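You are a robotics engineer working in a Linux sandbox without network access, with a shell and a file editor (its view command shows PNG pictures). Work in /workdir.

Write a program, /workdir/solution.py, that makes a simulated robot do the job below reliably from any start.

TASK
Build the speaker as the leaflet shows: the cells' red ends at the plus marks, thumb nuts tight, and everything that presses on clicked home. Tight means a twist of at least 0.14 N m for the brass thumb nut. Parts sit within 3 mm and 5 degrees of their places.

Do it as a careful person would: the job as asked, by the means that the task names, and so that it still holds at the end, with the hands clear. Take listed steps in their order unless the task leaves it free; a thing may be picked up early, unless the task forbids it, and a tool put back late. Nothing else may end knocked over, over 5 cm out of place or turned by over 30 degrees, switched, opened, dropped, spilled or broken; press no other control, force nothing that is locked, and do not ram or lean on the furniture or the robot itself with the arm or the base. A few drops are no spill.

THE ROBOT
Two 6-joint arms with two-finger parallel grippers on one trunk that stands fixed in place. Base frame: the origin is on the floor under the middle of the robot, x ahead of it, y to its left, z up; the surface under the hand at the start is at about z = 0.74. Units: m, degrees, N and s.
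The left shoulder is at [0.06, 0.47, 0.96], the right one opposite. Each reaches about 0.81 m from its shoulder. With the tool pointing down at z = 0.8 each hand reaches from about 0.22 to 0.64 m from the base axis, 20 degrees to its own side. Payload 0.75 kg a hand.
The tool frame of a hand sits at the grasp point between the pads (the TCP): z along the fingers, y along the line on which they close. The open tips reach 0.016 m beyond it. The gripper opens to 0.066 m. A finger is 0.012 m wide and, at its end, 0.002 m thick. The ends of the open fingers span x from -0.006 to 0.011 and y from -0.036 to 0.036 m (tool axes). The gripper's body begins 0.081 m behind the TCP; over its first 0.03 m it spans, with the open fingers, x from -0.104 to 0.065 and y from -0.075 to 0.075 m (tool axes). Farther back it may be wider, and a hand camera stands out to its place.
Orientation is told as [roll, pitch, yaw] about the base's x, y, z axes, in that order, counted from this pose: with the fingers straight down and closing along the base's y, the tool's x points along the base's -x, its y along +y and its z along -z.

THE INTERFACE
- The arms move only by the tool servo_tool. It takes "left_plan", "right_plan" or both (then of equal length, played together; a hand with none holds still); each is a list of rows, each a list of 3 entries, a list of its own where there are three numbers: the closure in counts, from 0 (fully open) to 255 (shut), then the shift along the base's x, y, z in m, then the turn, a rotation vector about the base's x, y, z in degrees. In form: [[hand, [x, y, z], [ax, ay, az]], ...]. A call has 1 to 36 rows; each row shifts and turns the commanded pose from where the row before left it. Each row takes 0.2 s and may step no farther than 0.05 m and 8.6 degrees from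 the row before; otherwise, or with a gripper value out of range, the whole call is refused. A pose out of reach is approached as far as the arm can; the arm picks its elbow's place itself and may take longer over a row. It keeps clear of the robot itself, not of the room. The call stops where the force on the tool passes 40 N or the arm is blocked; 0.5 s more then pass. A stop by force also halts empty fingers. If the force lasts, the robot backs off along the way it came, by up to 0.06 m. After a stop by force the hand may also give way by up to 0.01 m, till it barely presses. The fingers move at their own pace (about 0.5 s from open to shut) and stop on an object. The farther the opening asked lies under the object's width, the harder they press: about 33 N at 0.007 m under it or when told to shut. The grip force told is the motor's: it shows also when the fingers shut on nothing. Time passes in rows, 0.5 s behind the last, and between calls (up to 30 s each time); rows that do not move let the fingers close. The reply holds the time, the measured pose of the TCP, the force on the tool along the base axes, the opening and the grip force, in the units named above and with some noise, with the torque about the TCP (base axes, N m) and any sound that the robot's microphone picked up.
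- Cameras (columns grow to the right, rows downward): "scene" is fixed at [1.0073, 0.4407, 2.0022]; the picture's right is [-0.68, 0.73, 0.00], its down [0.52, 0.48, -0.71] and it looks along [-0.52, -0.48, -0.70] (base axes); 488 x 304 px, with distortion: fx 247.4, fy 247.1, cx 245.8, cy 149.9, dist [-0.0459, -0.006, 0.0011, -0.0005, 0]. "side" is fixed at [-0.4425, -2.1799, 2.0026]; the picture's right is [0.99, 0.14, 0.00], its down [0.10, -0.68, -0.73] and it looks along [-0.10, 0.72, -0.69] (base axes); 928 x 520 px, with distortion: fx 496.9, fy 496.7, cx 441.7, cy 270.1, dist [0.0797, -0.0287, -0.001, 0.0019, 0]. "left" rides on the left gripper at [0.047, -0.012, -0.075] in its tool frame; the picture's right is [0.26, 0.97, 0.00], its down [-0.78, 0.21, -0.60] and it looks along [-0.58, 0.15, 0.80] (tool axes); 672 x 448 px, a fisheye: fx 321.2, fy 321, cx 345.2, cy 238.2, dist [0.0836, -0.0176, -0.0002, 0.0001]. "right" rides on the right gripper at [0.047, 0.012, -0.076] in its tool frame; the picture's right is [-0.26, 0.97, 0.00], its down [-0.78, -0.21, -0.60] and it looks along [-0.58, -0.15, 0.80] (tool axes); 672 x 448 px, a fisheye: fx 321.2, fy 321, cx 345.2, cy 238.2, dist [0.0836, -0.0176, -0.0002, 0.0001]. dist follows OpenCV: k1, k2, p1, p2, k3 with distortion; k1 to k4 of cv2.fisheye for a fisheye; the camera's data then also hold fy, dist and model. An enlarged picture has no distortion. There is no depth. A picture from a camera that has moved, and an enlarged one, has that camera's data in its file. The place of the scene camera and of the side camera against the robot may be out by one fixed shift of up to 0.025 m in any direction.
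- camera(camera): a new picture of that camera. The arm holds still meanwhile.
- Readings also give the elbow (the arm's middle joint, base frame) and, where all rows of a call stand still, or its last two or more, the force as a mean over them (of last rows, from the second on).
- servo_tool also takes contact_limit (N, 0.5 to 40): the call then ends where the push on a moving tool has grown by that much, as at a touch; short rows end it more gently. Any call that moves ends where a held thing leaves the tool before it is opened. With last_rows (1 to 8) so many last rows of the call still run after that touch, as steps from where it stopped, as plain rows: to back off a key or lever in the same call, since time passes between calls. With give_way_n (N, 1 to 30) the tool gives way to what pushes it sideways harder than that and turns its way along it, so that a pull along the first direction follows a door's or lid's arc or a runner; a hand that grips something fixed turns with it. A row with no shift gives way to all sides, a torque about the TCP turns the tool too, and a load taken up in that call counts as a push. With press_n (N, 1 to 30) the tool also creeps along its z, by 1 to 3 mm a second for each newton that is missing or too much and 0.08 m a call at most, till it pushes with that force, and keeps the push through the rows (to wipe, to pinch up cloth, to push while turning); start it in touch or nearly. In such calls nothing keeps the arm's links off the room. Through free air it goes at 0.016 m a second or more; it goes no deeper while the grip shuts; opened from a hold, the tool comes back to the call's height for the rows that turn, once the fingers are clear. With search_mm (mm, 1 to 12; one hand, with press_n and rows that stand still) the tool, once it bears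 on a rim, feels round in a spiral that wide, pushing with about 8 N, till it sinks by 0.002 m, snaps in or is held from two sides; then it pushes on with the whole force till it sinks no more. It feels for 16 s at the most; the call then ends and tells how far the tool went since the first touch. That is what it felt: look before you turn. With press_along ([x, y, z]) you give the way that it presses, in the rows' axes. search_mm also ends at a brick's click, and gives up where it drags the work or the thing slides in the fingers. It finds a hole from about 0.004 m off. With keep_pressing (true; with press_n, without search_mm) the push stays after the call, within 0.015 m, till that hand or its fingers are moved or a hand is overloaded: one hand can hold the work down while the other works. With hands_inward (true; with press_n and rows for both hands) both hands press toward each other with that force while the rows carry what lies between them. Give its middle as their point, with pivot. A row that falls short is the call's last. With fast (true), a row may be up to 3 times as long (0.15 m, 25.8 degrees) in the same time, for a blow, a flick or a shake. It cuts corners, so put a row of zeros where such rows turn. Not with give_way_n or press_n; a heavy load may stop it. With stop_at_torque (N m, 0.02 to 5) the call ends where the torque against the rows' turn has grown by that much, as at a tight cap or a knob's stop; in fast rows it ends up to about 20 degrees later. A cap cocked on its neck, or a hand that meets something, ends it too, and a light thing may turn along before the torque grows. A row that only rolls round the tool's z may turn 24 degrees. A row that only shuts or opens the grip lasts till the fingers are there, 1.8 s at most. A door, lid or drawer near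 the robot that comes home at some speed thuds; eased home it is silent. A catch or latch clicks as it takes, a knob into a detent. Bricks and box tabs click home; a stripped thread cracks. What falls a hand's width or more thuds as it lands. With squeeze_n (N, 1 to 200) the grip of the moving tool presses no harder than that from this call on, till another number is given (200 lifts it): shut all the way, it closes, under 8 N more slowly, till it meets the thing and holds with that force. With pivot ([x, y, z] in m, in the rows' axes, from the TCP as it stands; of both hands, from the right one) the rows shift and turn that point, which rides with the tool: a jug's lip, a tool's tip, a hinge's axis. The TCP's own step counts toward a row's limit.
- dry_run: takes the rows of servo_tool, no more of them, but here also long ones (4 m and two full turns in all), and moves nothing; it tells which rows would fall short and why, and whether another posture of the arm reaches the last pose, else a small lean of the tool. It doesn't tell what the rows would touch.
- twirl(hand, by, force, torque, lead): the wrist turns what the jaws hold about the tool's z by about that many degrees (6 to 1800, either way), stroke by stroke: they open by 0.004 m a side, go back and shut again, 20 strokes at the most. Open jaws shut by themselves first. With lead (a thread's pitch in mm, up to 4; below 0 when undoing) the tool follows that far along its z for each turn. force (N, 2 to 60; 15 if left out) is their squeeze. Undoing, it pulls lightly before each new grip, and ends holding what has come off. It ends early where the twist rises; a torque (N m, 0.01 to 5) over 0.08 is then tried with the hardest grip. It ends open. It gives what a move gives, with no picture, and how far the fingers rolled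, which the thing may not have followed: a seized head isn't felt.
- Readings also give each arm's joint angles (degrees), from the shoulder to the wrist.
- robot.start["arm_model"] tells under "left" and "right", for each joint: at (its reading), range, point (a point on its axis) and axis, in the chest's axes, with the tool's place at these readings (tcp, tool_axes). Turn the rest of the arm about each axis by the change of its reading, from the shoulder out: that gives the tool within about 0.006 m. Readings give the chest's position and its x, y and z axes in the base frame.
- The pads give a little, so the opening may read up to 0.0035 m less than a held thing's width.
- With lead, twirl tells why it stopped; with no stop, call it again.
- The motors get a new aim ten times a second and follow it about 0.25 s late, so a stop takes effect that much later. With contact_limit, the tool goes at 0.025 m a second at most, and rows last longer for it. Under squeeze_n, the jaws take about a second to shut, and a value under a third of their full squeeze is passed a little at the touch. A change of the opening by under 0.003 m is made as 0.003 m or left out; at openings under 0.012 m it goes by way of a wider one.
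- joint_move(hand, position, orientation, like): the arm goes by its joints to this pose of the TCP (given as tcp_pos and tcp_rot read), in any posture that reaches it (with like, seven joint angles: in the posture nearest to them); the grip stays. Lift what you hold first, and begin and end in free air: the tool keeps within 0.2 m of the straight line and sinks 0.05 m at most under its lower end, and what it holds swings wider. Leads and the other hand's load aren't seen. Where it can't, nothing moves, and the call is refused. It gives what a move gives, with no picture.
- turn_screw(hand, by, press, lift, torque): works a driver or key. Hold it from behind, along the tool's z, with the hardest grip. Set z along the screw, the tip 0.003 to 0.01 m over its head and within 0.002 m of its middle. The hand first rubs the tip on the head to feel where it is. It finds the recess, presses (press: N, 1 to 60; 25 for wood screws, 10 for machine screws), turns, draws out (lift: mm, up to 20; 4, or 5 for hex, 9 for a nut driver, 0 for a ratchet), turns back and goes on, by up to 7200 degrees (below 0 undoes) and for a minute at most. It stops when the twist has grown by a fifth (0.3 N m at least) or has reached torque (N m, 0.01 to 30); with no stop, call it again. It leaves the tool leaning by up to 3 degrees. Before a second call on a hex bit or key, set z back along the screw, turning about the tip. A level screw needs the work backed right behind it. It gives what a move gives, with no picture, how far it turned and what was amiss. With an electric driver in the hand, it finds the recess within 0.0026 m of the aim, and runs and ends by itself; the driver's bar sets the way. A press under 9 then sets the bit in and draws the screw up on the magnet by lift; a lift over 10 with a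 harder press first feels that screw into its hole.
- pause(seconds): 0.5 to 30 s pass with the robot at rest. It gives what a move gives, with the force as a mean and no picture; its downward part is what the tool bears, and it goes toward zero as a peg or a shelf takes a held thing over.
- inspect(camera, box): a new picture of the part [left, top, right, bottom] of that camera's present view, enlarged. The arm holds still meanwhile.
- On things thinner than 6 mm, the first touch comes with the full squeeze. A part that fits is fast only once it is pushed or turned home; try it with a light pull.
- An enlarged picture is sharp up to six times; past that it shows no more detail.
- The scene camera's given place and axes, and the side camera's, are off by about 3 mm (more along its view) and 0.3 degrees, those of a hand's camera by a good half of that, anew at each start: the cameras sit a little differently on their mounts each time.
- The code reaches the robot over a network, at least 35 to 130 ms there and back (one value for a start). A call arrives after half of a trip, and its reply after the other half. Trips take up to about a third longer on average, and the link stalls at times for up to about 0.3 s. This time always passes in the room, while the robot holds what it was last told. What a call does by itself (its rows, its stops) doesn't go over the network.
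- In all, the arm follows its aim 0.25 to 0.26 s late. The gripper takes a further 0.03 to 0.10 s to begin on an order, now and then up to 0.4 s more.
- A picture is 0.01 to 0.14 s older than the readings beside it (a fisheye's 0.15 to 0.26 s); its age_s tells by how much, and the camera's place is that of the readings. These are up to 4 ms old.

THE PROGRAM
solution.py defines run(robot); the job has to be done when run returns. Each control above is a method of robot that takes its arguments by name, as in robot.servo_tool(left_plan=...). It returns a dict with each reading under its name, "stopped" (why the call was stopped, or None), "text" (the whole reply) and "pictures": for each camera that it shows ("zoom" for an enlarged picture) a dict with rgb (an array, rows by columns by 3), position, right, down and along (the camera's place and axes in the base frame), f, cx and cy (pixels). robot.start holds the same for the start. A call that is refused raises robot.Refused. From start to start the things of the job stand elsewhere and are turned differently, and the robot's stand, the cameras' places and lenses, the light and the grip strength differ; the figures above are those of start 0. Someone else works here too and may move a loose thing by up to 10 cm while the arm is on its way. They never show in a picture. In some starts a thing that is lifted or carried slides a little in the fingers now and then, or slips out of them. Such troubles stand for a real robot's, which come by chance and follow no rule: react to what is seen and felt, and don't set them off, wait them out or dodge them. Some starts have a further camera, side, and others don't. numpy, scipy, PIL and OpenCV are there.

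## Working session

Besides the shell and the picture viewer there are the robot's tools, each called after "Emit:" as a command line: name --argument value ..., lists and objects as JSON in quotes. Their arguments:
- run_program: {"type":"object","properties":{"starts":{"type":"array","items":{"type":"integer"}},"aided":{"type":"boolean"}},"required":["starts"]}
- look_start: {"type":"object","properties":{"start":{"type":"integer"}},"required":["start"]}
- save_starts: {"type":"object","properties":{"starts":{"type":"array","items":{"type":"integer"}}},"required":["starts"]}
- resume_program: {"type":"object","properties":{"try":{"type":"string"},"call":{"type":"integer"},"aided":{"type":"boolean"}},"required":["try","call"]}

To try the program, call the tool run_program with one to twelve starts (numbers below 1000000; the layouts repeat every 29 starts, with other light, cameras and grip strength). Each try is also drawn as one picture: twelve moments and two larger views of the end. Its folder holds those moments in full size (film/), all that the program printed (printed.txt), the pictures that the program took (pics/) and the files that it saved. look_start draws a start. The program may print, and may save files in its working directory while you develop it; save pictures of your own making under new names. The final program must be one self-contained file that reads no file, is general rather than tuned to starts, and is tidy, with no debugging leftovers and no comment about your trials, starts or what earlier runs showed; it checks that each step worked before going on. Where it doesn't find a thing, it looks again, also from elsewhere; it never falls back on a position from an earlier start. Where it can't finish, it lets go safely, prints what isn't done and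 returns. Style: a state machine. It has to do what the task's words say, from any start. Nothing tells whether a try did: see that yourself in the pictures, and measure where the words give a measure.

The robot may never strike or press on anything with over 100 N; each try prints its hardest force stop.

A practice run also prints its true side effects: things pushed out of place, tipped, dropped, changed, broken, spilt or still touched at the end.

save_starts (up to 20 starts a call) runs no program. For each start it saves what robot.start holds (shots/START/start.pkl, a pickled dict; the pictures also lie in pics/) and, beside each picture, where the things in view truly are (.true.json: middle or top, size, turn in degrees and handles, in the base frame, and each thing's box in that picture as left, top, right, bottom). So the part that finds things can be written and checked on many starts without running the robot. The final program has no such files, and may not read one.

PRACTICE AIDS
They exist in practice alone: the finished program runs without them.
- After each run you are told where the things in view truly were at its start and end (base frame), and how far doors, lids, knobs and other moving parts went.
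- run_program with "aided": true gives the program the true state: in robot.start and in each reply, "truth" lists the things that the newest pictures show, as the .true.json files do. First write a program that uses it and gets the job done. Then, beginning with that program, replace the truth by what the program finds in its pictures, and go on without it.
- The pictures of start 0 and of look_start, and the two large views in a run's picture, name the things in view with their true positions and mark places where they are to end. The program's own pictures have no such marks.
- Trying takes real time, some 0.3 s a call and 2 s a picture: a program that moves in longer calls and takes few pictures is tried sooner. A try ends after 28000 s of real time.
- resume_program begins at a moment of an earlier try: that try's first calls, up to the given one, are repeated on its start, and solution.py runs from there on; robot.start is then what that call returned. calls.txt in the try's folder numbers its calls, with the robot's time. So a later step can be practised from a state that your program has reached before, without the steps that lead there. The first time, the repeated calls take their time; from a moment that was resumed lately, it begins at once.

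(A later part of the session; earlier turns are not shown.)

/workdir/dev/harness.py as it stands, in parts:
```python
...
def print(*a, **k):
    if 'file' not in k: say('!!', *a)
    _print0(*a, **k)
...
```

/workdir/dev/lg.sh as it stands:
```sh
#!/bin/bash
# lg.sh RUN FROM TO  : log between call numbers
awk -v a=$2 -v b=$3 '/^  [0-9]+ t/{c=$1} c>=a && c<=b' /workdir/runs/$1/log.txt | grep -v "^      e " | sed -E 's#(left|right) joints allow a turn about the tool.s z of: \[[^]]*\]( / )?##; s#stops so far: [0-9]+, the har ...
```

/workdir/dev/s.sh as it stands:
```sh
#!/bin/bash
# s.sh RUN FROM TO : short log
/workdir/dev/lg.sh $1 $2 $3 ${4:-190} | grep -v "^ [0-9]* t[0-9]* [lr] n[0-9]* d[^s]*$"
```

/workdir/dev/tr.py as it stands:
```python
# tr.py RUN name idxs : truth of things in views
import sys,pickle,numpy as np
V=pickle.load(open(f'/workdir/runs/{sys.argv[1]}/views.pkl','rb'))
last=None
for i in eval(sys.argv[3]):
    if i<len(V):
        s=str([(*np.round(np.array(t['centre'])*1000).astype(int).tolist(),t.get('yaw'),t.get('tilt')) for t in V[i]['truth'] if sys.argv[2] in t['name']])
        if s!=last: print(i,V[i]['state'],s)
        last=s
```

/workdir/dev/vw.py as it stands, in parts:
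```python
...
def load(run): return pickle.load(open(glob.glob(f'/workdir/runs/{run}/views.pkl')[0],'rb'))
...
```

View /tmp/a.png

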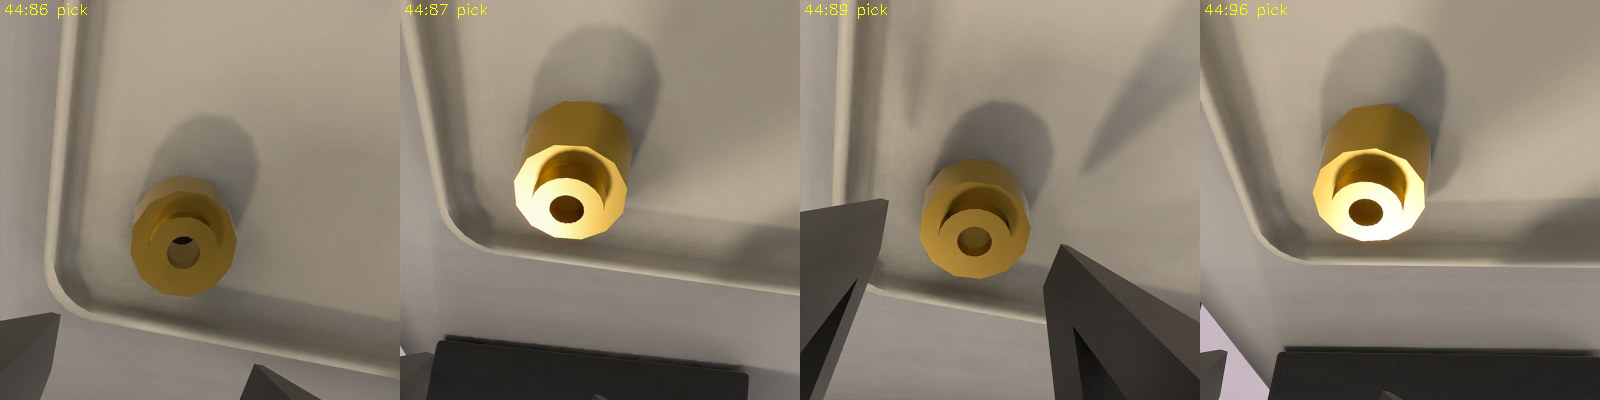

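```bash
cd /workdir && cat src/b1_shape.py | sed -n '1,125p'; sed -n '1,/^def leaflet/p' src/b2_kit.py
```

```text
# ---------------------------------------------------------------- shapes

def ring_points(radius, z, count, x=0.0, y=0.0):
    angles = (np.arange(count) + 0.5) * 2 * np.pi / count
    return np.c_[x + radius * np.cos(angles), y + radius * np.sin(angles), np.full(count, z)]


def box_corners(low, high):
    return np.array([(x, y, z) for x in (low[0], high[0]) for y in (low[1], high[1]) for z in (low[2], high[2])], float)


def stroke(start, end, count):
    """Edge samples (place and direction) along a line."""
    start, end = np.array(start, float), np.array(end, float)
    shares = (np.arange(count)[:, None] + 1) / (count + 1)
    return np.c_[start + shares * (end - start), np.tile(unit(end - start), (count, 1))]


class Shape:
    """What a rigid thing looks like: its edges, the convex blocks that hide what is behind them, and spots of
    known colour. It is described in mm and answers in m."""

    def __init__(self, name, low, high, round_about=None):
        self.name, self.round_about = name, round_about
        self.corners = box_corners(low, high) * MM
        self.middle = self.corners.mean(0)
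        self.size = np.ptp(self.corners, axis=0)
        self.lines, self.top_lines, self.lathes, self.blocks, self.hulls, self.spots = [], [], [], [], [], []

    def mark(self, samples, top=True):
        self.lines.append(samples)
        if top:
            self.top_lines.append(samples)

    def outline(self, corners, z, spacing=4.0, top=True):
        for a, b in zip(corners, np.roll(corners, -1, axis=0)):
            self.mark(stroke((*a, z), (*b, z), max(1, int(np.linalg.norm(np.subtract(b, a)) / spacing))), top)

    def rectangle(self, x, y, z, half_x, half_y, spacing=4.0, top=True):
        self.outline(np.array([(-1, -1), (1, -1), (1, 1), (-1, 1)]) * (half_x, half_y) + (x, y), z, spacing, top)

    def circle(self, x, y, z, radius, count, top=True):
        spokes = ring_points(1, 0, count)
        self.mark(np.c_[spokes * radius + (x, y, z), np.cross(UP, spokes)], top)

    def block(self, points):
        self.hulls.append(np.array(points, float) * MM)
        planes = ConvexHull(np.array(points, float)).equations
        planes = planes[np.unique(planes.round(4), axis=0, return_index=True)[1]]
        self.blocks.append(np.c_[planes[:, :3], (planes[:, 3] + 0.12) * MM])

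    def box(self, x, y, half_x, half_y, bottom, top, spacing=None):
        self.block(box_corners((x - half_x, y - half_y, bottom), (x + half_x, y + half_y, top)))
        if spacing:
            self.rectangle(x, y, top, half_x, half_y, spacing)

    def lathe(self, profile, x=0.0, y=0.0, count=24, rotation=np.eye(3)):
        """A turned solid, from the bottom up, as (radius, height, whether a crease shows there)."""
        place = frame(rotation, (x, y, 0))
        self.lathes.append((np.array(profile, float), place, count))
        for (r0, z0, _), (r1, z1, _) in zip(profile, profile[1:]):
            if z1 - z0 > 0.5:
                self.block(carry(place, np.r_[ring_points(r0, z0, 12), ring_points(r1, z1, 12)]))

    def colour(self, tone, points):
        self.spots += [(np.array(point, float) * MM, tone) for point in points]

    def edges(self, eye):
        """The edges that would show from this place of the shape's frame, if nothing hid them."""
        found = list(self.lines)
        for profile, place, count in self.lathes:
            samples = self.lathe_edges(profile, carry(inverse(place), eye / MM), count)
            found.append(np.c_[carry(place, samples[:, :3]), samples[:, 3:] @ place[:3, :3].T])
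        return np.vstack(found) * (MM, MM, MM, 1, 1, 1) if found else np.zeros((0, 6))

    @staticmethod
    def lathe_edges(profile, eye, count):
        spokes = ring_points(1, 0, count)
        closed = np.r_[[(0, profile[0, 1])], profile[:, :2], [(0, profile[-1, 1])]]
        runs = np.diff(closed, axis=0)
        facing = runs[:, 1:] * (spokes @ eye - closed[:-1, :1]) - runs[:, :1] * (eye[2] - closed[:-1, 1:]) > 0
        found = []
        for k, (radius, z, crease) in enumerate(profile):
            shows = facing[k] | facing[k + 1] if crease else facing[k] ^ facing[k + 1]
            found.append(np.c_[spokes * radius + UP * z, np.cross(UP, spokes)][shows])
        for (r0, z0, _), (r1, z1, _) in zip(profile, profile[1:]):
            if z1 - z0 > 2:
                cosine = (r0 + (r1 - r0) / (z1 - z0) * (eye[2] - z0)) / max(np.hypot(eye[0], eye[1]), 1e-6)
                for side in (-1, 1) if abs(cosine) < 0.95 else ():
                    spoke = about_z(np.arctan2(eye[1], eye[0]) + side * np.arccos(cosine))[:, 0]
                    steps = int(np.clip((z1 - z0) * count / (9 * max(r0, r1)), 1, 16))
                    found.append(stroke(spoke * r0 + UP * z0, spoke * r1 + UP * z1, steps))
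        return np.vstack(found)

    def toppled(self, slope, spots):
        """The same turned shape, to be sought by these spots (tone, points) as it rests with its axis at this slope."""
        other, eye = copy.copy(self), self.middle + (np.cos(slope), 0, np.sin(slope))
        edges = self.edges(eye)
        other.top_lines, other.spots = [edges[~self.hides(eye, edges[:, :3])] / (MM, MM, MM, 1, 1, 1)], []
        for tone, points in spots:
            other.colour(tone, points)
        return other

    def resting(self, slope):
        """The pose of a turned shape that touches the floor with its axis at this slope."""
        radii, heights = self.lathes[0][0][:, :2].T * MM
        return frame(turn((0, slope - np.pi / 2, 0)), UP * np.max(radii * np.cos(slope) - heights * np.sin(slope)))

    def hides(self, eye, points):
        """Which of these points of its frame lie behind or inside the shape, seen from the eye."""
        hidden = np.zeros(len(points), bool)
        for planes in self.blocks:
            at_eye = planes[:, :3] @ eye + planes[:, 3]
            slope = (points - eye) @ planes[:, :3].T
            crossing = -at_eye / np.where(np.abs(slope) < 1e-12, 1e-12, slope)
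            enters = np.where(slope < 0, crossing, 0).max(1)
            leaves = np.where(slope >= 0, crossing, 1).min(1)
            hidden |= enters < np.minimum(leaves, 1)
        return hidden


# ---------------------------------------------------------------- the kit (mm; x along the speaker, y toward the knob)

TABLE_Z = 0.74
TRAY_Z = TABLE_Z + 4 * MM
WALL_TOP, BOARD_SEAT, PANEL_SEAT = 44.1, 30.5, 45.9
PANEL_TOP = PANEL_SEAT + 4
STEM_SHOULDER = BOARD_SEAT + 20
STUD_PLACES = [(x, y) for x in (-117, 117) for y in (-41, 41)]
STUD_PROFILE = [(2.9, PANEL_SEAT, 0), (2.9, 59.0, 0), (1.95, 60.2, 1)]
STEM_PROFILE = [(4.95, 2.4, 1), (4.95, 20.0, 1), (2.7, 20.0, 0), (2.7, 24.5, 0), (1.4, 26.9, 1)]
SHAFT_PROFILE = [(4.2, 13.2, 1), (4.2, 20.0, 1), (2.7, 20.0, 0), (2.7, 24.5, 0), (1.4, 26.9, 1)]


def turned_shape(name, profile, circles=(), colours=(), count=32, bore=None):
    """An upright turned part. Circles are (radius, height) on its top, the first being its rim; bore is the radius
    of the hole in its underside."""
    radius = max(r for r, _, _ in profile)
    shape = Shape(name, (-radius, -radius, profile[0][1]), (radius, radius, profile[-1][1]), round_about=2)
    shape.lathe(profile, count=count)
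    for k, (r, z) in enumerate(circles):
        shape.circle(0, 0, z, r, count if k == 0 else count // 2)
    del shape.lines[:1]
    if bore:
        shape.circle(0, 0, 0, bore, count // 2, top=False)
    for tone, r, z in colours:
        shape.colour(tone, ring_points(r, z + 0.2, 6))
    return shape


def add_pins(shape):
    for x in (-42, 42):
        shape.lathe([(2.05, BOARD_SEAT, 0), (2.05, 35.6, 0), (0.8, 38.4, 1)], x, 22, 8)


def shell_shape():
    shape = Shape("shell", (-130, -55, 0), (130, 55, 60))
    shape.box(0, 0, 130, 55, 0, 5.5)
    shape.rectangle(0, 0, WALL_TOP, 130, 55, 6)
    shape.rectangle(0, 0, 2, 130, 55, 8, top=False)
    a, b = 6.75, 1.7
    plus = np.array([(a, -b), (a, b), (b, b), (b, a), (-b, a), (-b, b), (-a, b), (-a, -b), (-b, -b), (-b, -a), (b, -a), (b, -b)])
    for side in (-1, 1):
        shape.box(side * 128.75, 0, 1.25, 55, 0, WALL_TOP)
        shape.box(0, side * 53.75, 130, 1.25, 0, WALL_TOP)
        shape.mark(stroke((side * 127.5, -30, WALL_TOP), (side * 127.5, 30, WALL_TOP), 4), top=False)
        shape.mark(stroke((-100, side * 52.5, WALL_TOP), (100, side * 52.5, WALL_TOP), 10), top=False)
        row = side * 17.55
        shape.outline(plus + (side * 54, row), 5.7)
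        shape.rectangle(-side * 54, row, 5.7, a, b)
        shape.box(0, row, 25, 4.9, 5, 9.2, 7)
        shape.colour("red", [(side * 54 + dx, row, 6) for dx in (-3, 0, 3)])
        for end in (-1, 1):
            for y in (6.4, 28.6):
                shape.box(end * 21, side * y, 3, 1.45, 5, 18.9, 6)
            shape.box(end * 34.5, row, 1, 5, 5, 23.1, 4)
            shape.lathe([(3.8, 6, 0), (3.8, BOARD_SEAT, 1)], end * 42, side * 22, 8)
    for x, y in STUD_PLACES:
        shape.lathe([(7.5, 6, 0), (7.5, PANEL_SEAT, 1)], x, y, 10)
        shape.lathe(STUD_PROFILE, x, y, 10)
    add_pins(shape)
    shape.colour("dark", [(x, y, 45) for x in (-100, -50, 0, 50, 100) for y in (-49, 49)] + [(x, 0, 45) for x in (-122, 122)])
    return shape


def pins_shape():
    shape = Shape("pins", (-46, 18, BOARD_SEAT), (46, 26, 39))
    add_pins(shape)
    return shape


def panel_shape():
    shape = Shape("front panel", (-130, -55, 0), (130, 55, 4))
    shape.box(0, 0, 130, 55, 0, 4, 6)
    shape.rectangle(0, 0, 0, 130, 55, 6, top=False)
    for x, y in STUD_PLACES:
        shape.circle(x, y, 4, 3.6, 12)
    for side in (-1, 1):
        shape.circle(side * 114, 0, 4, 8, 24)
        shape.circle(side * 68, 0, 4, 23.5, 40)
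    for x in (-24, 0, 24):
        shape.circle(x, -20, 4, 6.2, 10)
        for y in (-37.85, -31.25):
            shape.mark(stroke((x - 8, y, 4), (x + 8, y, 4), 4))
    shape.circle(0, 16, 4, 6.2, 10)
    shape.colour("green", [(x, -34.5, 4.2) for x in (-29, -24, -19)])
    shape.colour("orange", [(x, -34.5, 4.2) for x in (19, 24, 29)])
    shape.colour("grey", [(x, y, 4.2) for x in (-95, 95) for y in (-42, 42)] + [(0, 42, 4.2)])
    return shape


def board_shape():
    shape = Shape("amplifier board", (-48, -30, 0), (48, 30, 27))
    shape.box(0, 0, 48, 30, 0, 2.4, 4)
    shape.rectangle(0, 0, 0, 48, 30, 10, top=False)
    for x in (-42, 42):
        shape.circle(x, 22, 2.4, 2.65, 10)
    for x in (-24, 0, 24):
        shape.lathe(STEM_PROFILE, x, -20, 8)
    shape.box(0, 16, 7.85, 7.85, 2.4, 13.2, 4)
    shape.rectangle(0, 16, 2.4, 7.85, 7.85, 5, top=False)
    shape.lathe(SHAFT_PROFILE, 0, 16, 8)
    for y in (-2, 10):
        shape.lathe([(3.85, 2.4, 0), (3.85, 10.8, 1)], 29, y, 10)
    shape.box(-29, 1, 6.9, 6.9, 2.4, 4.6, 4)
    shape.colour("green", [(x, y, 2.6) for x, y in ((-42, -12), (-42, 10), (-25, 22), (25, 24), (42, 8), (42, -22), (-12, -4), (12, -4))])
    shape.colour("blue", [(x, 16 + y, 13.4) for x in (-6, 6) for y in (-6, 6)])
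    return shape


def cell_shape():
    shape = Shape("cell", (-32.5, -9, -9), (32.5, 9, 9), round_about=0)
    shape.lathe([(9, -32.5, 1), (9, 19.5, 1), (9, 32.3, 1)], count=28, rotation=turn((0, np.pi / 2, 0)))
    shape.top_lines += [stroke((x, -6, 7.5), (x, 6, 7.5), 6) for x in (-32.5, 19.5, 32.3)]
    shape.colour("red", [(x, y, 8.4) for x in (23, 28) for y in (-4, 4)])
    shape.colour("blue", [(x, y, 8.4) for x in (-28, -8, 14) for y in (-4, 4)])
    return shape


def tray_shape():
    shape = Shape("tray", (-150, -135, 0), (150, 135, 10))
    for side in (-1, 1):
        shape.box(side * 148, 0, 4, 137, 0, 10)
        shape.box(0, side * 133, 152, 4, 0, 10)
    return shape


def fingers_shape(opening):
    """Both fingers, in the tool's frame."""
    shape = Shape("fingers", (-10, -42, -10), (13, 42, 17))
    for side in (-1, 1):
        def place(points):
            return (np.array(points, float) + (0, opening / MM / 2, 0)) * (1, side, 1)
        shape.block(place([(x, y, 16.4) for x in (-1.8, 8.7) for y in (0, 1.5)] + [(x, y, -32) for x in (-21, 19) for y in (0, 23.5)]))
        shape.block(place(box_corners((-30, 0, -62), (25, 33, -40))))
        shape.mark(stroke(*place([(8.7, 0, 16.4), (-1.84, 0, 16.4)]), 8))
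        shape.mark(stroke(*place([(-1.84, 0.17, 16.4), (-11.7, 3.03, -10.4)]), 12))
        shape.mark(stroke(*place([(8.7, 0.62, 16.4), (14.22, 12.22, -10.4)]), 12))
    return shape


def peg_shape(name, profile, lift):
    """What stands out of the panel of a stud, stem or shaft, from the panel's top."""
    profile = [(r, max(z + lift - PANEL_TOP, 0.0), crease) for r, z, crease in profile]
    return turned_shape(name, profile, [profile[-1][:2]], count=20)


SHELL, PINS, TRAY = shell_shape(), pins_shape(), tray_shape()
STUD = peg_shape("stud", STUD_PROFILE, 0)
STEM = peg_shape("stem", STEM_PROFILE, BOARD_SEAT)
SHAFT = peg_shape("shaft", SHAFT_PROFILE, BOARD_SEAT)
FLANGE = turned_shape("flange", [(26, 0, 1), (26, 11.2, 1)], [(26, 11.2), (23, 11.2)], count=40)


STANDING, LYING, UPTURNED = range(3)


class Part:
    """A kind of part and how it is held: the width between the pads, the spot (x, y) between them, how low the
    fingertips go, and the headings of the hand. entry is its way from the first touch to its seat, rest how high it
    lies in its tray, top where the fingertips can press on it. If it can topple, keel is the slope of its axis then,
    flank the tones of its side at some heights, if they differ from its top's, and sole those of its underside at
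    some radii."""

    def __init__(self, shape, home, width, tips, entry, spot=(0, 0), headings=(0,), clicks=True, rest=0, top=None,
                 keel=0, flank=(), sole=()):
        self.shape, self.name, self.home, self.clicks = shape, shape.name, home, clicks
        self.width, self.entry, self.rest = width * MM, entry * MM, TRAY_Z + rest * MM
        self.spot, self.headings = np.array([*spot, tips]) * MM, np.array(headings) * DEG
        self.round, self.topples = shape.round_about == 2, bool(sole)
        self.top = shape.corners[:, 2].max() if top is None else top * MM
        self.postures = [(shape, shift(z=rest * MM))]
        if self.topples:
            radii, heights = shape.lathes[0][0][:, :2].T
            flank = flank or [(shape.spots[0][1], z) for z in np.linspace(0, heights[-1], 5)[1:-1]]
            side = [(tone, [(np.interp(z, heights, radii) + 0.2, y, z) for y in (-2, 2)]) for tone, z in flank]
            underside = [(tone, ring_points(radius, -0.2, 6)) for tone, radius in sole]
            self.postures += [(shape.toppled(slope, spots), shape.resting(slope)) for slope, spots in ((keel * DEG, side), (-np.pi / 2, underside))]
            self.waist = heights[radii > radii.max() - 0.1].mean() * MM


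def cap_part(name, tone):
    shape = turned_shape(name, [(7.5, 0, 1), (7.5, 12.7, 0), (6.8, 14.1, 1)], [(7.2, 13.6)], [(tone, 4.5, 14.1)], bore=3.05)
    return Part(shape, "right", 15, 4, 7, sole=[(tone, 5.5), ("hole", 1.2)])


CELL = Part(cell_shape(), "left", 18, -4.5, 13, headings=(0, 180), rest=9, top=6.7)
BOARD = Part(board_shape(), "left", 15.7, 4.5, 8.2, (0, 16), (0, 90, 180, 270), clicks=False, rest=9, top=13.2)
PANEL = Part(panel_shape(), "left", 39.2, -2, 14, (-110.4, 0), (90, 270), clicks=False, rest=14)
NUT = Part(turned_shape("thumb nut", [(7, 0, 1), (7, 3, 1), (10.8, 3, 1), (10.8, 13, 1)], [(10.8, 13), (3.3, 13)],
                        [("yellow", 7.5, 13)], bore=3.3), "left", 21.5, 2.0, 10, clicks=False, sole=[("yellow", 5.5)])
DRIVER = Part(turned_shape("driver", [(14.8, 0, 1), (14.8, 11.8, 1), (22.8, 25.8, 0), (22.8, 27.8, 0), (26, 27.8, 1), (26, 39, 1)],
                           [(26, 39), (23, 39)], [("dark", 15, 39), *[("not red", r, 39) for r in (24.2, 24.5, 24.8)]], 40),
              "right", 52, 30, 27.8, clicks=False, keel=22, sole=[("dark", 9)],
              flank=[("dark", 3), ("dark", 6), ("dark", 9), ("not dark", 17), ("not dark", 23)])
GRILLE = Part(turned_shape("grille", [(29.6, 0, 1), (29.6, 15.9, 1)], [(29.6, 15.9), (26.35, 15.9)],
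                           [("red", 28, 15.9)], 48), "right", 59.2, 4, 11.2)
TWEETER = Part(turned_shape("tweeter", [(7.1, 0, 1), (7.1, 8.3, 0), (10.5, 8.3, 1), (10.5, 18.5, 0), (9.7, 19.5, 0)],
                            [(10.3, 19), (7, 19.5)], [("dark", 8.7, 19.5)]), "right", 21, 11.3, 8.3, sole=[("dark", 4)])
KNOB = Part(turned_shape("volume knob", [(11.5, 0, 1), (11.5, 16.8, 1), (10.7, 17.9, 1)], [(11.1, 17.4)],
                         [("grey", 7, 17.9)], bore=3.05), "right", 23, 5, 7, sole=[("grey", 7), ("hole", 1.2)])
GREEN_CAP, WHITE_CAP, ORANGE_CAP = cap_part("green cap", "green"), cap_part("white cap", "pale"), cap_part("orange cap", "orange")


class Step:
    """A part and its seat in the shell's frame; peg is the shape on the panel that it slips over."""

    def __init__(self, part, x, y, z, yaw=0.0, peg=None):
        self.part, self.peg = part, peg
        self.seat = frame(about_z(yaw * DEG), np.array([x, y, z]) * MM)
        self.done = self.fast = False
        self.tries = self.pushes = 0


def leaflet():
```

```bash
cd /workdir && grep -h "pin .* a0\.[89].* t0\.[0-5]" runs/03[2-5]_*/log.txt | awk '{n=$2" "$3; sub(/ s[01]\..*/,"",n); c[n]++} END{for(k in c) print c[k],k}'; grep "pin thumb.* a0\.[89].* t0\.[0-5]" runs/03[2-5]_*/log.txt | cut -c1-130 | head -12; echo; dev/s.sh 035_start62 915 1060 150 | grep -v "stock" | grep -v "^ shell" | grep -E "STATE (pick|search)|pin .* cap|spot|!!|plan" | cut -c1-120 | head -70; python3 dev/tr.py 035_start62 cap "range(140,175)" | cut -c1-200
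```

```text
1 front panel
4 amplifier board
26 cell
2 grille
11 thumb nut
4 shell
4 white cap
1 tweeter
runs/032_start40/log.txt:   pin thumb nut s0.29 a0.97 sh0.85 t0.00 (441.2 -46.5 780.2 | -0.5 0.1 -49.6) d[-0.47 -0.82 -0.    1.21 
runs/032_start49/log.txt:   pin thumb nut s0.29 a0.96 sh0.82 t0.00 (436.8 -48.9 784.0 | -0.0 -0.1 -50.4) d[-0.25 -0.26 -0.    0.34
runs/034_start34/log.txt:   pin thumb nut s0.28 a0.95 sh0.82 t0.00 (427.5 -43.5 784.7 | -0.0 0.5 -49.6) d[-0.21 -0.19  0.    0.15 
runs/035_start34/log.txt:   pin thumb nut s0.29 a0.98 sh0.82 t0.00 (433.3 -46.3 787.6 | -0.2 0.2 -40.4) d[-0.13 -0.24  0.    0.31 
runs/035_start44/log.txt:   pin thumb nut s0.58 a0.92 sh1.00 t0.33 (289.5 204.3 758.5 | 1.0 -0.8 33.0) d[-0.46 -0.7   0.    1.21  
runs/035_start44/log.txt:   pin thumb nut s0.59 a0.93 sh1.00 t0.33 (289.5 204.5 758.6 | 1.0 -0.8 27.6) d[-0.44 -0.96  0.01  1.64  
runs/035_start44/log.txt:   pin thumb nut s0.58 a0.91 sh1.00 t0.33 (289.4 204.4 758.7 | 1.0 -0.8 28.7) d[-0.42 -1.01  0.01  1.61  
runs/035_start44/log.txt:   pin thumb nut s0.57 a0.90 sh1.00 t0.33 (289.3 204.2 758.7 | 1.0 -0.8 28.0) d[-0.46 -1.02  0.01  1.7   
runs/035_start44/log.txt:   pin thumb nut s0.74 a0.93 sh0.79 t0.50 (324.6 -53.4 838.0 | 0.5 1.4 -131.6) d[-0.46  0.36 -0.   -0.19 
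runs/035_start46/log.txt:   pin thumb nut s0.28 a0.95 sh0.74 t0.00 (370.8 -53.1 835.8 | 0.4 1.1 -129.2) d[-0.24  0.36 -0.01 -0.54 
runs/035_start68/log.txt:   pin thumb nut s0.25 a0.85 sh0.75 t0.00 (432.0 -37.2 834.1 | -1.6 0.8 -7.0) d[-0.22 -1.64  0.02  0.71  

 pin white cap s0.61 a0.63 sh1.00 t0.67 (460.9 -157.2 738.8 | -0.4 -1.5 80.0) d[0.17 -0.9 -0.02 -0.11 -0.77 0.77]
 spot upturned white cap s0.56 (462.7 -152.9 754.8 | -0.0 -0.4 175.8) 
 spot upturned white cap s0.65 (449.6 -147.4 750.7 | 0.3 -0.2 -61.6) 
!! place: the right arm was stopped: TEST DROP
STATE search call 926 step 16 white cap right t1233 real2190
 spot lying white cap s0.75 (362.6 -257.2 749.5 | -56.8 7.2 -7.3) 
 spot lying white cap s0.80 (369.7 -196.1 749.5 | -56.8 6.9 -7.0) 
 spot lying white cap s0.70 (363.6 -249.0 749.6 | -56.9 6.9 -7.0) 
 spot lying white cap s0.72 (368.0 -211.2 749.4 | -56.8 7.0 -7.1) 
 spot lying white cap s0.73 (368.7 -205.2 749.4 | -56.8 7.1 -7.2) 
 spot lying white cap s0.71 (370.9 -186.3 749.3 | -56.9 6.7 -6.8) 
 spot lying white cap s0.76 (365.1 -235.5 749.6 | -56.8 7.6 -7.7) 
 spot lying white cap s0.85 (368.3 -235.6 796.1 | -56.8 7.3 -7.4) 
 spot lying white cap s0.82 (366.5 -250.0 795.4 | -56.8 7.2 -7.3) 
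 spot lying white cap s0.81 (369.1 -228.1 796.2 | -56.9 6.8 -6.9) 
 spot lying white cap s0.69 (374.3 -183.9 795.4 | -56.8 7.1 -7.2) 
 spot lying white cap s0.69 (375.1 -177.0 795.9 | -56.8 6.9 -7.0) 
 spot lying white cap s0.79 (369.9 -221.4 795.8 | -56.9 6.6 -6.7) 
 spot lying white cap s0.83 (367.3 -243.8 796.1 | -56.9 6.9 -7.0) 
 plan right lean 80 spot (456.1 -233.1 751.5 | 49.6 28.6 -150.0)
STATE pick call 928 step 16 white cap right t1237 real2218
 pin white cap s0.79 a0.79 sh1.00 t0.70 (369.2 -195.5 749.1 | -56.6 6.4 -176.6) d[0.54 4.26 0.48 -0.53 0.58 -0.35]
 pin white cap s0.66 a0.66 sh1.00 t0.70 (372.8 -192.3 745.1 | -56.5 5.5 -175.8) d[0.3 1.9 0.87 3.62 3.18 -4.02]
 pin white cap s0.70 a0.70 sh1.00 t0.70 (374.4 -192.2 740.5 | -55.4 5.1 -175.6) d[0.61 5.81 0.27 1.56 0.13 -4.56]
 pin white cap s0.55 a0.55 sh1.00 t0.70 (374.5 -192.8 741.3 | -54.3 6.2 -176.5) d[0.04 3.52 -1.16 0.11 -0.64 0.8]
!! pick: the fingers came down on something
 plan right lean 50 spot (337.9 -32.3 789.9 | 0.0 0.0 -91.2)
STATE pick call 952 step 16 white cap right t1293 real2282
 pin white cap s0.29 a0.30 sh1.00 t0.67 (373.6 -196.6 740.3 | -55.3 5.1 -5.5) d[0.05 0.51 0.03 -0.81 -4.39 -0.25]
STATE search call 956 step 16 white cap right t1312 real2296
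 spot white cap s0.58 (370.9 -335.8 744.0 | -0.1 -0.1 0.0) 
 spot white cap s0.74 (392.8 -264.5 743.9 | 0.1 -0.1 0.0) 
 plan right lean 0 spot None
STATE pick call 958 step 16 white cap right t1316 real2301
 pin white cap s0.63 a0.65 sh1.00 t0.67 (391.8 -265.1 743.7 | 0.7 0.6 -20.0) d[-0.63 0.56 0. -1.02 -0.64 -0.21]
 spot lying white cap s0.72 (387.2 -257.1 752.5 | -15.0 -55.2 74.7) 
 spot lying white cap s0.85 (385.7 -272.0 743.6 | 15.1 55.1 -105.3) 
 spot lying white cap s0.57 (383.5 -256.1 752.4 | -15.0 -55.2 74.4) 
 spot upturned white cap s0.64 (392.5 -266.2 756.7 | -0.0 -0.7 177.2) 
 plan right lean 115 spot (498.4 -360.5 751.5 | 28.6 49.6 -120.0)
STATE pick call 962 step 16 white cap right t1321 real2321
 pin white cap s0.50 a0.50 sh1.00 t0.70 (381.6 -268.2 743.4 | 17.2 54.4 82.3) d[-1.37 0.21 -2.23 -4.11 3.78 -0.17]
 pin white cap s0.47 a0.47 sh1.00 t0.70 (381.5 -268.8 744.5 | 20.5 53.1 78.4) d[-1.09 -0. -3.5 -0.08 -0.59 1.1]
 pin white cap s0.48 a0.48 sh1.00 t0.70 (380.7 -268.8 745.1 | 24.5 51.5 73.7) d[0.39 -0.65 -4.23 -0.81 -0. 0.55]
!! pick: the fingers came down on something
 plan right lean 90 spot (456.1 -233.1 751.5 | 49.6 28.6 -150.0)
STATE pick call 978 step 16 white cap right t1356 real2369
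 pin white cap s0.51 a0.51 sh1.00 t0.70 (386.1 -272.7 741.4 | 21.0 53.0 57.9) d[0.23 -0.15 -0.48 4.6 -3.92 -3.12]
 spot lying white cap s0.68 (385.7 -271.5 739.4 | 15.9 54.7 -106.3) 
 spot lying white cap s0.57 (389.6 -258.6 740.2 | -13.6 -55.6 76.4) 
 spot upturned white cap s0.57 (401.6 -271.0 742.9 | -0.3 0.3 -89.5) 
 pin white cap s0.53 a0.53 sh1.00 t0.70 (386.2 -272.4 738.7 | 18.6 53.7 60.7) d[-1.06 0.71 2.51 0.07 0.27 -2.67]
 spot upturned white cap s0.60 (401.4 -271.2 743.6 | -0.6 0.4 -70.4) 
 pin white cap s0.60 a0.60 sh1.00 t0.70 (387.0 -272.2 737.8 | 16.4 54.5 63.3) d[0.66 0.07 2.27 0.82 0.19 -0.92]
!! pick: the fingers came down on something
 plan right lean 102 spot (464.7 -310.5 751.5 | -28.6 49.6 -60.0)
STATE pick call 991 step 16 white cap right t1386 real2409
 pin white cap s0.83 a0.83 sh1.00 t1.00 (387.1 -274.0 740.1 | 15.1 54.5 -105.2) d[-1.37 0.96 3.53 0.84 -1.59 1.35]
 spot upturned white cap s0.57 (393.8 -268.4 742.0 | -0.6 -0.1 16.7) 
 pin white cap s0.49 a0.49 sh0.77 t1.00 (384.3 -276.0 744.6 | 13.9 54.7 -103.8) d[-0.83 0.42 1.14 -2.76 -2. 4.5]
 spot upturned white cap s0.65 (388.2 -261.4 750.4 | -0.1 0.0 -68.2) 
 pin white cap s0.57 a0.57 sh1.00 t1.00 (380.0 -273.8 746.5 | 8.7 56.0 -97.5) d[1.36 0.6 5.29 -4.26 2.19 1.88]
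 pin white cap s0.43 a0.43 sh1.00 t1.00 (380.0 -275.7 750.1 | 13.2 54.7 -103.0) d[-2.43 -0.32 -4.56 -0.01 -1.85 3.58]
!! pick: the fingers came down on something
 plan right lean 102 spot (456.1 -233.1 751.5 | 49.6 28.6 -150.0)
STATE pick call 1019 step 16 white cap right t1434 real2476
 pin white cap s0.18 a0.18 sh1.00 t0.70 (380.3 -267.0 751.2 | 9.0 55.6 72.2) d[0.53 0.71 4.19 0.26 8.66 1.17]
 spot lying white cap s0.67 (369.0 -269.2 750.4 | 56.9 -5.3 174.4) 
 plan right lean 64 spot (419.8 -34.0 789.9 | 0.0 0.0 -91.1)
STATE pick call 1023 step 16 white cap right t1453 real2513
140 pick [(362, 36, 798, 124.0, 0)]
141 recover []
142 pick [(362, 36, 798, 124.0, 0)]
143 search []
144 pick [(362, 36, 798, 124.0, 0)]
148 recover []
149 pick [(362, 36, 798, 124.0, 0)]
152 recover []
153 pick [(362, 36, 798, 124.0, 0)]
157 recover []
158 pick [(362, 36, 798, 124.0, 0)]
161 search []
162 search [(362, 36, 798, 124.0, 0)]
163 search []
165 search [(362, 36, 798, 124.0, 0)]
```

```bash
cd /workdir && grep -E "^ view|^STATE" runs/035_start62/log.txt | awk '/^STATE/{s=$2" "$6} /^ view/{if($2>=131) printf "%s(%s) ", $2, s}'; echo; timeout 100 python3 dev/vw.py 035_start62 "[134,135,136,137,143,144,149,162]" 400 4; python3 - <<'E'
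import pickle
V=pickle.load(open('/workdir/runs/035_start62/views.pkl','rb'))
for i in (134,135,136,137,143,144,162):
    print(i,[(t['name'][:14],[round(x*1000) for x in t['centre']],t.get('tilt')) for t in V[i]['truth'] if 'cap' in t['name'] or 'key' in t['name']])
E
```

```text
131(search 16) 132(search 16) 133(pick 16) 134(pick 16) 135(pick 16) 136(search 16) 137(pick 16) 138(pick 16) 139(pick 16) 140(pick 16) 141(recover 16) 142(pick 16) 143(search 16) 144(pick 16) 145(pick 16) 146(pick 16) 147(pick 16) 148(recover 16) 149(pick 16) 150(pick 16) 151(pick 16) 152(recover 16) 153(pick 16) 154(pick 16) 155(pick 16) 156(pick 16) 157(recover 16) 158(pick 16) 159(pick 16) 160(pick 17) 161(search 17) 162(search 17) 163(search 17) 164(search 17) 165(search 17) 166(search 17) 167(search 17) 168(search 17) 169(pick 17) 170(pick 17) 
134 [('green button c', [362, 36, 798], 0)]
135 [('green button c', [362, 36, 798], 0)]
136 []
137 [('green button c', [362, 36, 798], 0)]
143 []
144 [('green button c', [362, 36, 798], 0)]
162 [('green button c', [362, 36, 798], 0)]
```

View /tmp/a.png

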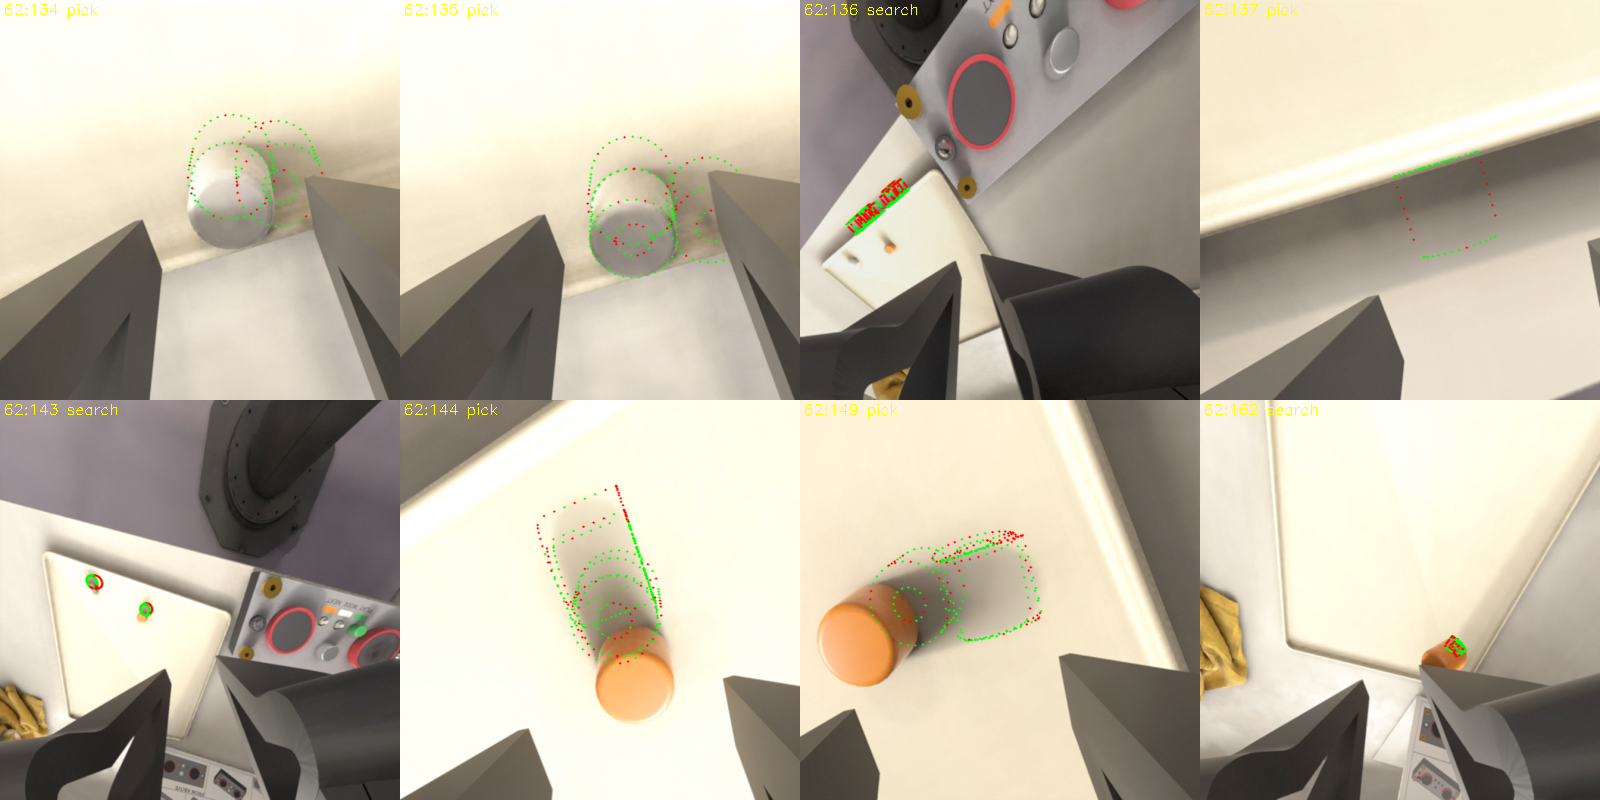

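```bash
cd /workdir && dev/s.sh 035_start34 267 330 170 | grep -v "stock" | head -50; python3 dev/tr.py 035_start34 panel "range(50,90)" | cut -c1-200;  python3 dev/tr.py 035_start34 shell "range(40,90)" | cut -c1-200
```

```text
 plan left lean 0 spot None
STATE pick call 267 step 3 front panel left t422 real609
 view 59 left call 271 (609.9 260.8 814.9 | -0.2 0.1 -67.1)
 pin front panel s0.94 a0.94 sh1.28 t1.00 (560.6 148.3 758.0 | 0.2 0.0 -93.7) d[-0.03 0.2 -0.85 -4.98 -2.97 -0.03]
 view 60 left call 274 (570.4 258.7 780.1 | -0.0 0.2 -154.0)
 pin front panel s0.92 a0.92 sh1.06 t1.00 (560.9 148.3 758.6 | 0.3 -0.0 -93.7) d[0.05 0.05 -0.05 0.26 0.02 0.63]
STATE place call 280 step 3 front panel left t438 real633
 view 61 left call 283 (328.0 -50.8 837.0 | 0.5 0.1 29.5)
 pin front panel s0.95 a0.95 sh0.89 t1.00 (327.6 -161.8 825.1 | -0.6 -0.3 -88.4) d[-0.1 -0.46 -0.15 0.28 -0.54 0.54]
 pin shell s0.71 a0.71 sh0.57 t1.00 (320.5 -129.6 739.5 | -0.1 -0.0 -88.3) d[0. 0. 0.77 -0.44 -8.4 0.23]
STATE insert call 283 step 3 front panel left t443 real644
 above [0.04 0.08 0.38 -0.01 0.08 -2.09]
 left 15.8 miss [-0.18 -0.14 0.09 0.2 0.04 15.77]
 above [-0.03 -0.04 0.06 -0.29 -0.09 -1.99]
 left 15.9 miss [-0.35 -0.22 0. 1.53 -0.51 15.89]
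 above [-0.04 -0.07 -0.09 0.06 -0.36 0.1]
 left 15.9 miss [-0.21 -0.16 0.12 -0.09 -2.26 15.91]
 above [0.05 -0.12 0.13 0.53 0.15 0.41]
 left 15.9 miss [-0.25 -0.08 0.01 0.64 0.42 15.89]
 above [0.13 0.16 -0.11 0.06 -0.23 -1.32]
 left 15.8 miss [-0.22 -0.18 -0.09 0.7 -2.8 15.82]
 above [-0.04 0.06 -0.11 0.01 0.05 -1.59]
 left 15.8 miss [-0.15 -0.04 0.18 -0.95 0.56 15.81]
 above [0.06 0.09 0.1 -0.22 -0.3 1.08]
 left 15.4 miss [-0.17 -0.08 -0.32 0.67 -1.59 15.43]
!! insert: the front panel does not go in
STATE recover call 328 step 3 front panel left t492 real760
 view 62 left call 331 (312.8 -82.8 953.0 | 5.0 -17.3 -80.8)
 pin shell s0.86 a0.86 sh0.61 t1.00 (321.4 -124.5 740.4 | -0.0 -0.0 -88.3) d[-0.02 0.09 0.05 0.91 5.12 0.92]
STATE place call 331 step 3 front panel left t497 real772
50 pick [(566, 158, 760, -92.0, 0)]
61 place [(339, -157, 826, -87.0, 1)]
62 recover [(220, -123, 947, -156.0, 18)]
63 place [(334, -160, 830, -87.0, 0)]
64 recover [(213, -112, 949, -156.0, 18)]
65 place [(334, -160, 824, -86.0, 0)]
66 recover [(215, -125, 946, -157.0, 18)]
67 place [(335, -160, 828, -86.0, 1)]
68 check [(327, -113, 802, -86.0, 0)]
72 place [(333, -204, 839, -85.0, 0)]
73 check [(330, -122, 788, -87.0, 0)]
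78 check [(331, -122, 788, -87.0, 0)]
85 check [(330, -122, 788, -87.0, 0)]
40 pick [(332, -119, 770, -87.0, 0)]
43 check [(332, -120, 770, -87.0, 0)]
48 check [(332, -119, 770, -87.0, 0)]
58 check [(332, -120, 770, -87.0, 0)]
73 check [(331, -121, 770, -87.0, 0)]
```

```bash
cd /workdir && for r in 035_start59:289:414 035_start77:358:420; do IFS=: read a b c <<< "$r"; echo $a; dev/s.sh $a $b $c 150 | grep -E "STATE|pin|left -?[0-9]|off seat|!!" | grep -v "^ view" | head -44; done
```

```text
035_start59
 pin front panel s0.88 a0.88 sh1.36 t1.00 (603.3 307.7 759.7 | 0.0 0.3 -94.8) d[-0.28 0.02 0.04 -3.16 -0.78 1.68]
 pin front panel s0.91 a0.91 sh1.06 t1.00 (603.0 308.2 759.4 | -0.0 0.3 -94.7) d[0. -0.04 0.07 -0.32 0.53 -0.27]
STATE place call 306 step 3 front panel left t472 real689
 pin front panel s0.85 a0.85 sh0.88 t1.00 (383.7 -86.1 829.8 | -0.4 -0.0 -92.3) d[-0.05 -0.12 0.09 0.27 -0.19 -0.14]
 pin shell s0.90 a0.90 sh0.59 t1.00 (384.4 -1.2 738.7 | -0.1 -0.2 -92.9) d[0.07 -0.01 0.13 0.05 0.4 -0.68]
STATE insert call 309 step 3 front panel left t477 real700
 left -0.7 miss [0.05 -0.04 0.08 0.47 0.5 -0.66]
STATE press call 319 step 3 front panel left t489 real727
 left -0.8
STATE check call 323 step 3 front panel left t496 real743
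 pin shell s0.78 a0.78 sh0.81 t0.70 (381.8 -5.0 734.8 | -0.3 -0.1 -92.8) d[-0.11 -0.2 0.07 -2.55 -3.79 -3.97]
 pin front panel s0.79 a0.79 sh2.23 t1.00 (382.3 -1.7 784.3 | 0.2 -0.7 -92.8) d[0.58 0.53 -0.04 0.73 3.43 3.68]
 off seat [0.58 0.53 -0.04 0.73 3.43 3.68]
STATE choose call 325 step 3 front panel left t499 real747
STATE pick call 325 step 3 front panel left t499 real748
 pin front panel s0.81 a0.81 sh1.31 t1.00 (383.5 -1.1 784.9 | -0.8 -0.1 -92.7) d[-0.64 -1.04 0.16 1.17 0.57 0.55]
 pin front panel s0.85 a0.85 sh1.07 t1.00 (383.9 -0.7 784.1 | -0.4 -0.2 -92.7) d[0.11 0.43 -0.05 0.45 0.44 -0.83]
STATE place call 339 step 3 front panel left t518 real776
 pin front panel s0.84 a0.84 sh0.88 t1.00 (382.1 -90.7 824.1 | 0.6 -0.1 -92.3) d[0.1 0.88 0.03 0.87 -0.21 -0.34]
 pin shell s0.71 a0.71 sh0.59 t1.00 (385.3 3.9 735.1 | -0.2 -0.3 -92.4) d[0.22 0.16 0.4 3.45 8.88 0.29]
STATE insert call 342 step 3 front panel left t521 real784
 left 16.9 miss [-0.03 -0.15 -0.11 0.71 -0.38 16.89]
 left 18.0 miss [-0.41 -0.39 0.37 5.31 0.25 17.96]
 left 17.6 miss [-0.27 0.06 -0.21 -1.64 -1.01 17.56]
 left 17.4 miss [-0.26 -0.32 0.07 1.51 0.84 17.42]
 left 17.0 miss [-0. -0.11 -0.04 0.22 -1.89 17.04]
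 left 17.6 miss [-0.39 -0.2 -0.07 -0.5 -0.46 17.57]
 left 17.5 miss [-0.17 -0.13 -0.13 1.46 -0.83 17.45]
!! insert: the front panel does not go in
STATE recover call 390 step 3 front panel left t573 real936
 pin shell s0.87 a0.87 sh0.89 t1.00 (382.1 0.3 737.6 | -0.2 -0.4 -92.4) d[0.08 -0. 0.02 -3.21 -3.56 2.55]
STATE place call 393 step 3 front panel left t578 real949
 pin front panel s0.86 a0.86 sh0.87 t1.00 (378.5 -84.6 829.0 | -0.1 0.2 -92.1) d[-0.11 0.33 0.07 0.18 -0.07 0.51]
 pin shell s0.85 a0.85 sh0.57 t1.00 (383.0 0.4 739.2 | -0.1 -0.1 -92.1) d[0.09 -0.12 0.23 0.94 0.06 -0.81]
STATE insert call 396 step 3 front panel left t582 real958
 left -0.5 miss [0.02 0.09 0. 0.35 0.45 -0.46]
STATE press call 408 step 3 front panel left t596 real993
 left -0.3
STATE check call 412 step 3 front panel left t602 real1013
 pin shell s0.77 a0.77 sh0.88 t0.70 (381.0 -0.4 738.7 | -0.1 -0.4 -92.3) d[0.29 0.05 -0.16 -2.05 -0.8 -0.45]
 pin front panel s0.84 a0.84 sh2.21 t1.00 (381.2 -0.4 784.3 | 0.1 -0.5 -92.2) d[0.15 0.19 0.08 0.28 0.31 -0.32]
 off seat [0.15 0.19 0.08 0.28 0.31 -0.32]
STATE choose call 414 step 3 front panel left t606 real1018
STATE pick call 414 step 4 thumb nut left t606 real1018
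035_start77
 pin front panel s0.98 a0.98 sh1.35 t1.00 (506.5 324.3 755.9 | 0.2 -0.2 -84.2) d[0.19 0.25 0.27 2. -0.21 -2.13]
 pin front panel s0.91 a0.91 sh1.07 t1.00 (507.0 323.8 756.6 | -0.1 0.0 -84.3) d[-0.23 -0.34 -0.08 0.47 -0.49 0.74]
STATE place call 371 step 3 front panel left t537 real773
 pin front panel s0.87 a0.87 sh0.87 t1.00 (288.6 -90.7 831.2 | -0.4 0.8 -90.8) d[-0.4 -0.48 0.04 0.38 -0.53 1.09]
 pin shell s0.84 a0.84 sh0.59 t1.00 (286.7 -6.9 741.4 | 0.3 0.1 -91.1) d[0.09 -0.27 0.05 0.09 -0.57 0.71]
STATE insert call 374 step 3 front panel left t543 real784
 left 2.8 miss [-0.05 -0.12 0.06 0.09 -0.62 2.84]
STATE press call 384 step 3 front panel left t554 real811
 left 2.8
STATE check call 388 step 3 front panel left t561 real824
 pin shell s0.84 a0.84 sh0.38 t0.70 (287.3 -5.2 738.2 | 0.1 -0.0 -91.5) d[0.11 -0.21 -0.46 0.66 1.77 -3.22]
 pin front panel s0.93 a0.93 sh1.99 t1.00 (288.1 -6.5 786.9 | -0.1 0.2 -90.7) d[-0.24 -0.25 0.84 0.67 -1.28 2.84]
 off seat [-0.24 -0.25 0.84 0.67 -1.28 2.84]
STATE choose call 390 step 3 front panel left t564 real828
STATE pick call 390 step 3 front panel left t564 real828
 pin front panel s0.86 a0.86 sh1.29 t1.00 (287.5 -7.3 787.7 | -0.1 0.3 -91.0) d[-0.11 0.07 -0.32 -0.63 -0.81 0.75]
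 pin front panel s0.87 a0.87 sh1.08 t1.00 (287.0 -7.8 788.1 | -0.1 0.3 -90.9) d[0.01 -0.02 0.07 -0.44 -0.56 0.49]
STATE place call 404 step 3 front panel left t582 real850
 pin front panel s0.88 a0.88 sh0.86 t1.00 (286.5 -91.8 829.7 | 0.1 0.8 -91.7) d[-0.36 0.29 -0.12 0.35 -0.55 0.96]
 pin shell s0.84 a0.84 sh0.60 t1.00 (286.5 -7.7 740.5 | -0.0 -0.1 -91.1) d[0.03 -0.14 0.42 -0.8 -2.58 2.37]
STATE insert call 407 step 3 front panel left t586 real857
 left 0.7 miss [-0.02 -0.18 0.08 1.2 -0.3 0.68]
STATE press call 417 step 3 front panel left t597 real886
 left 0.7
```

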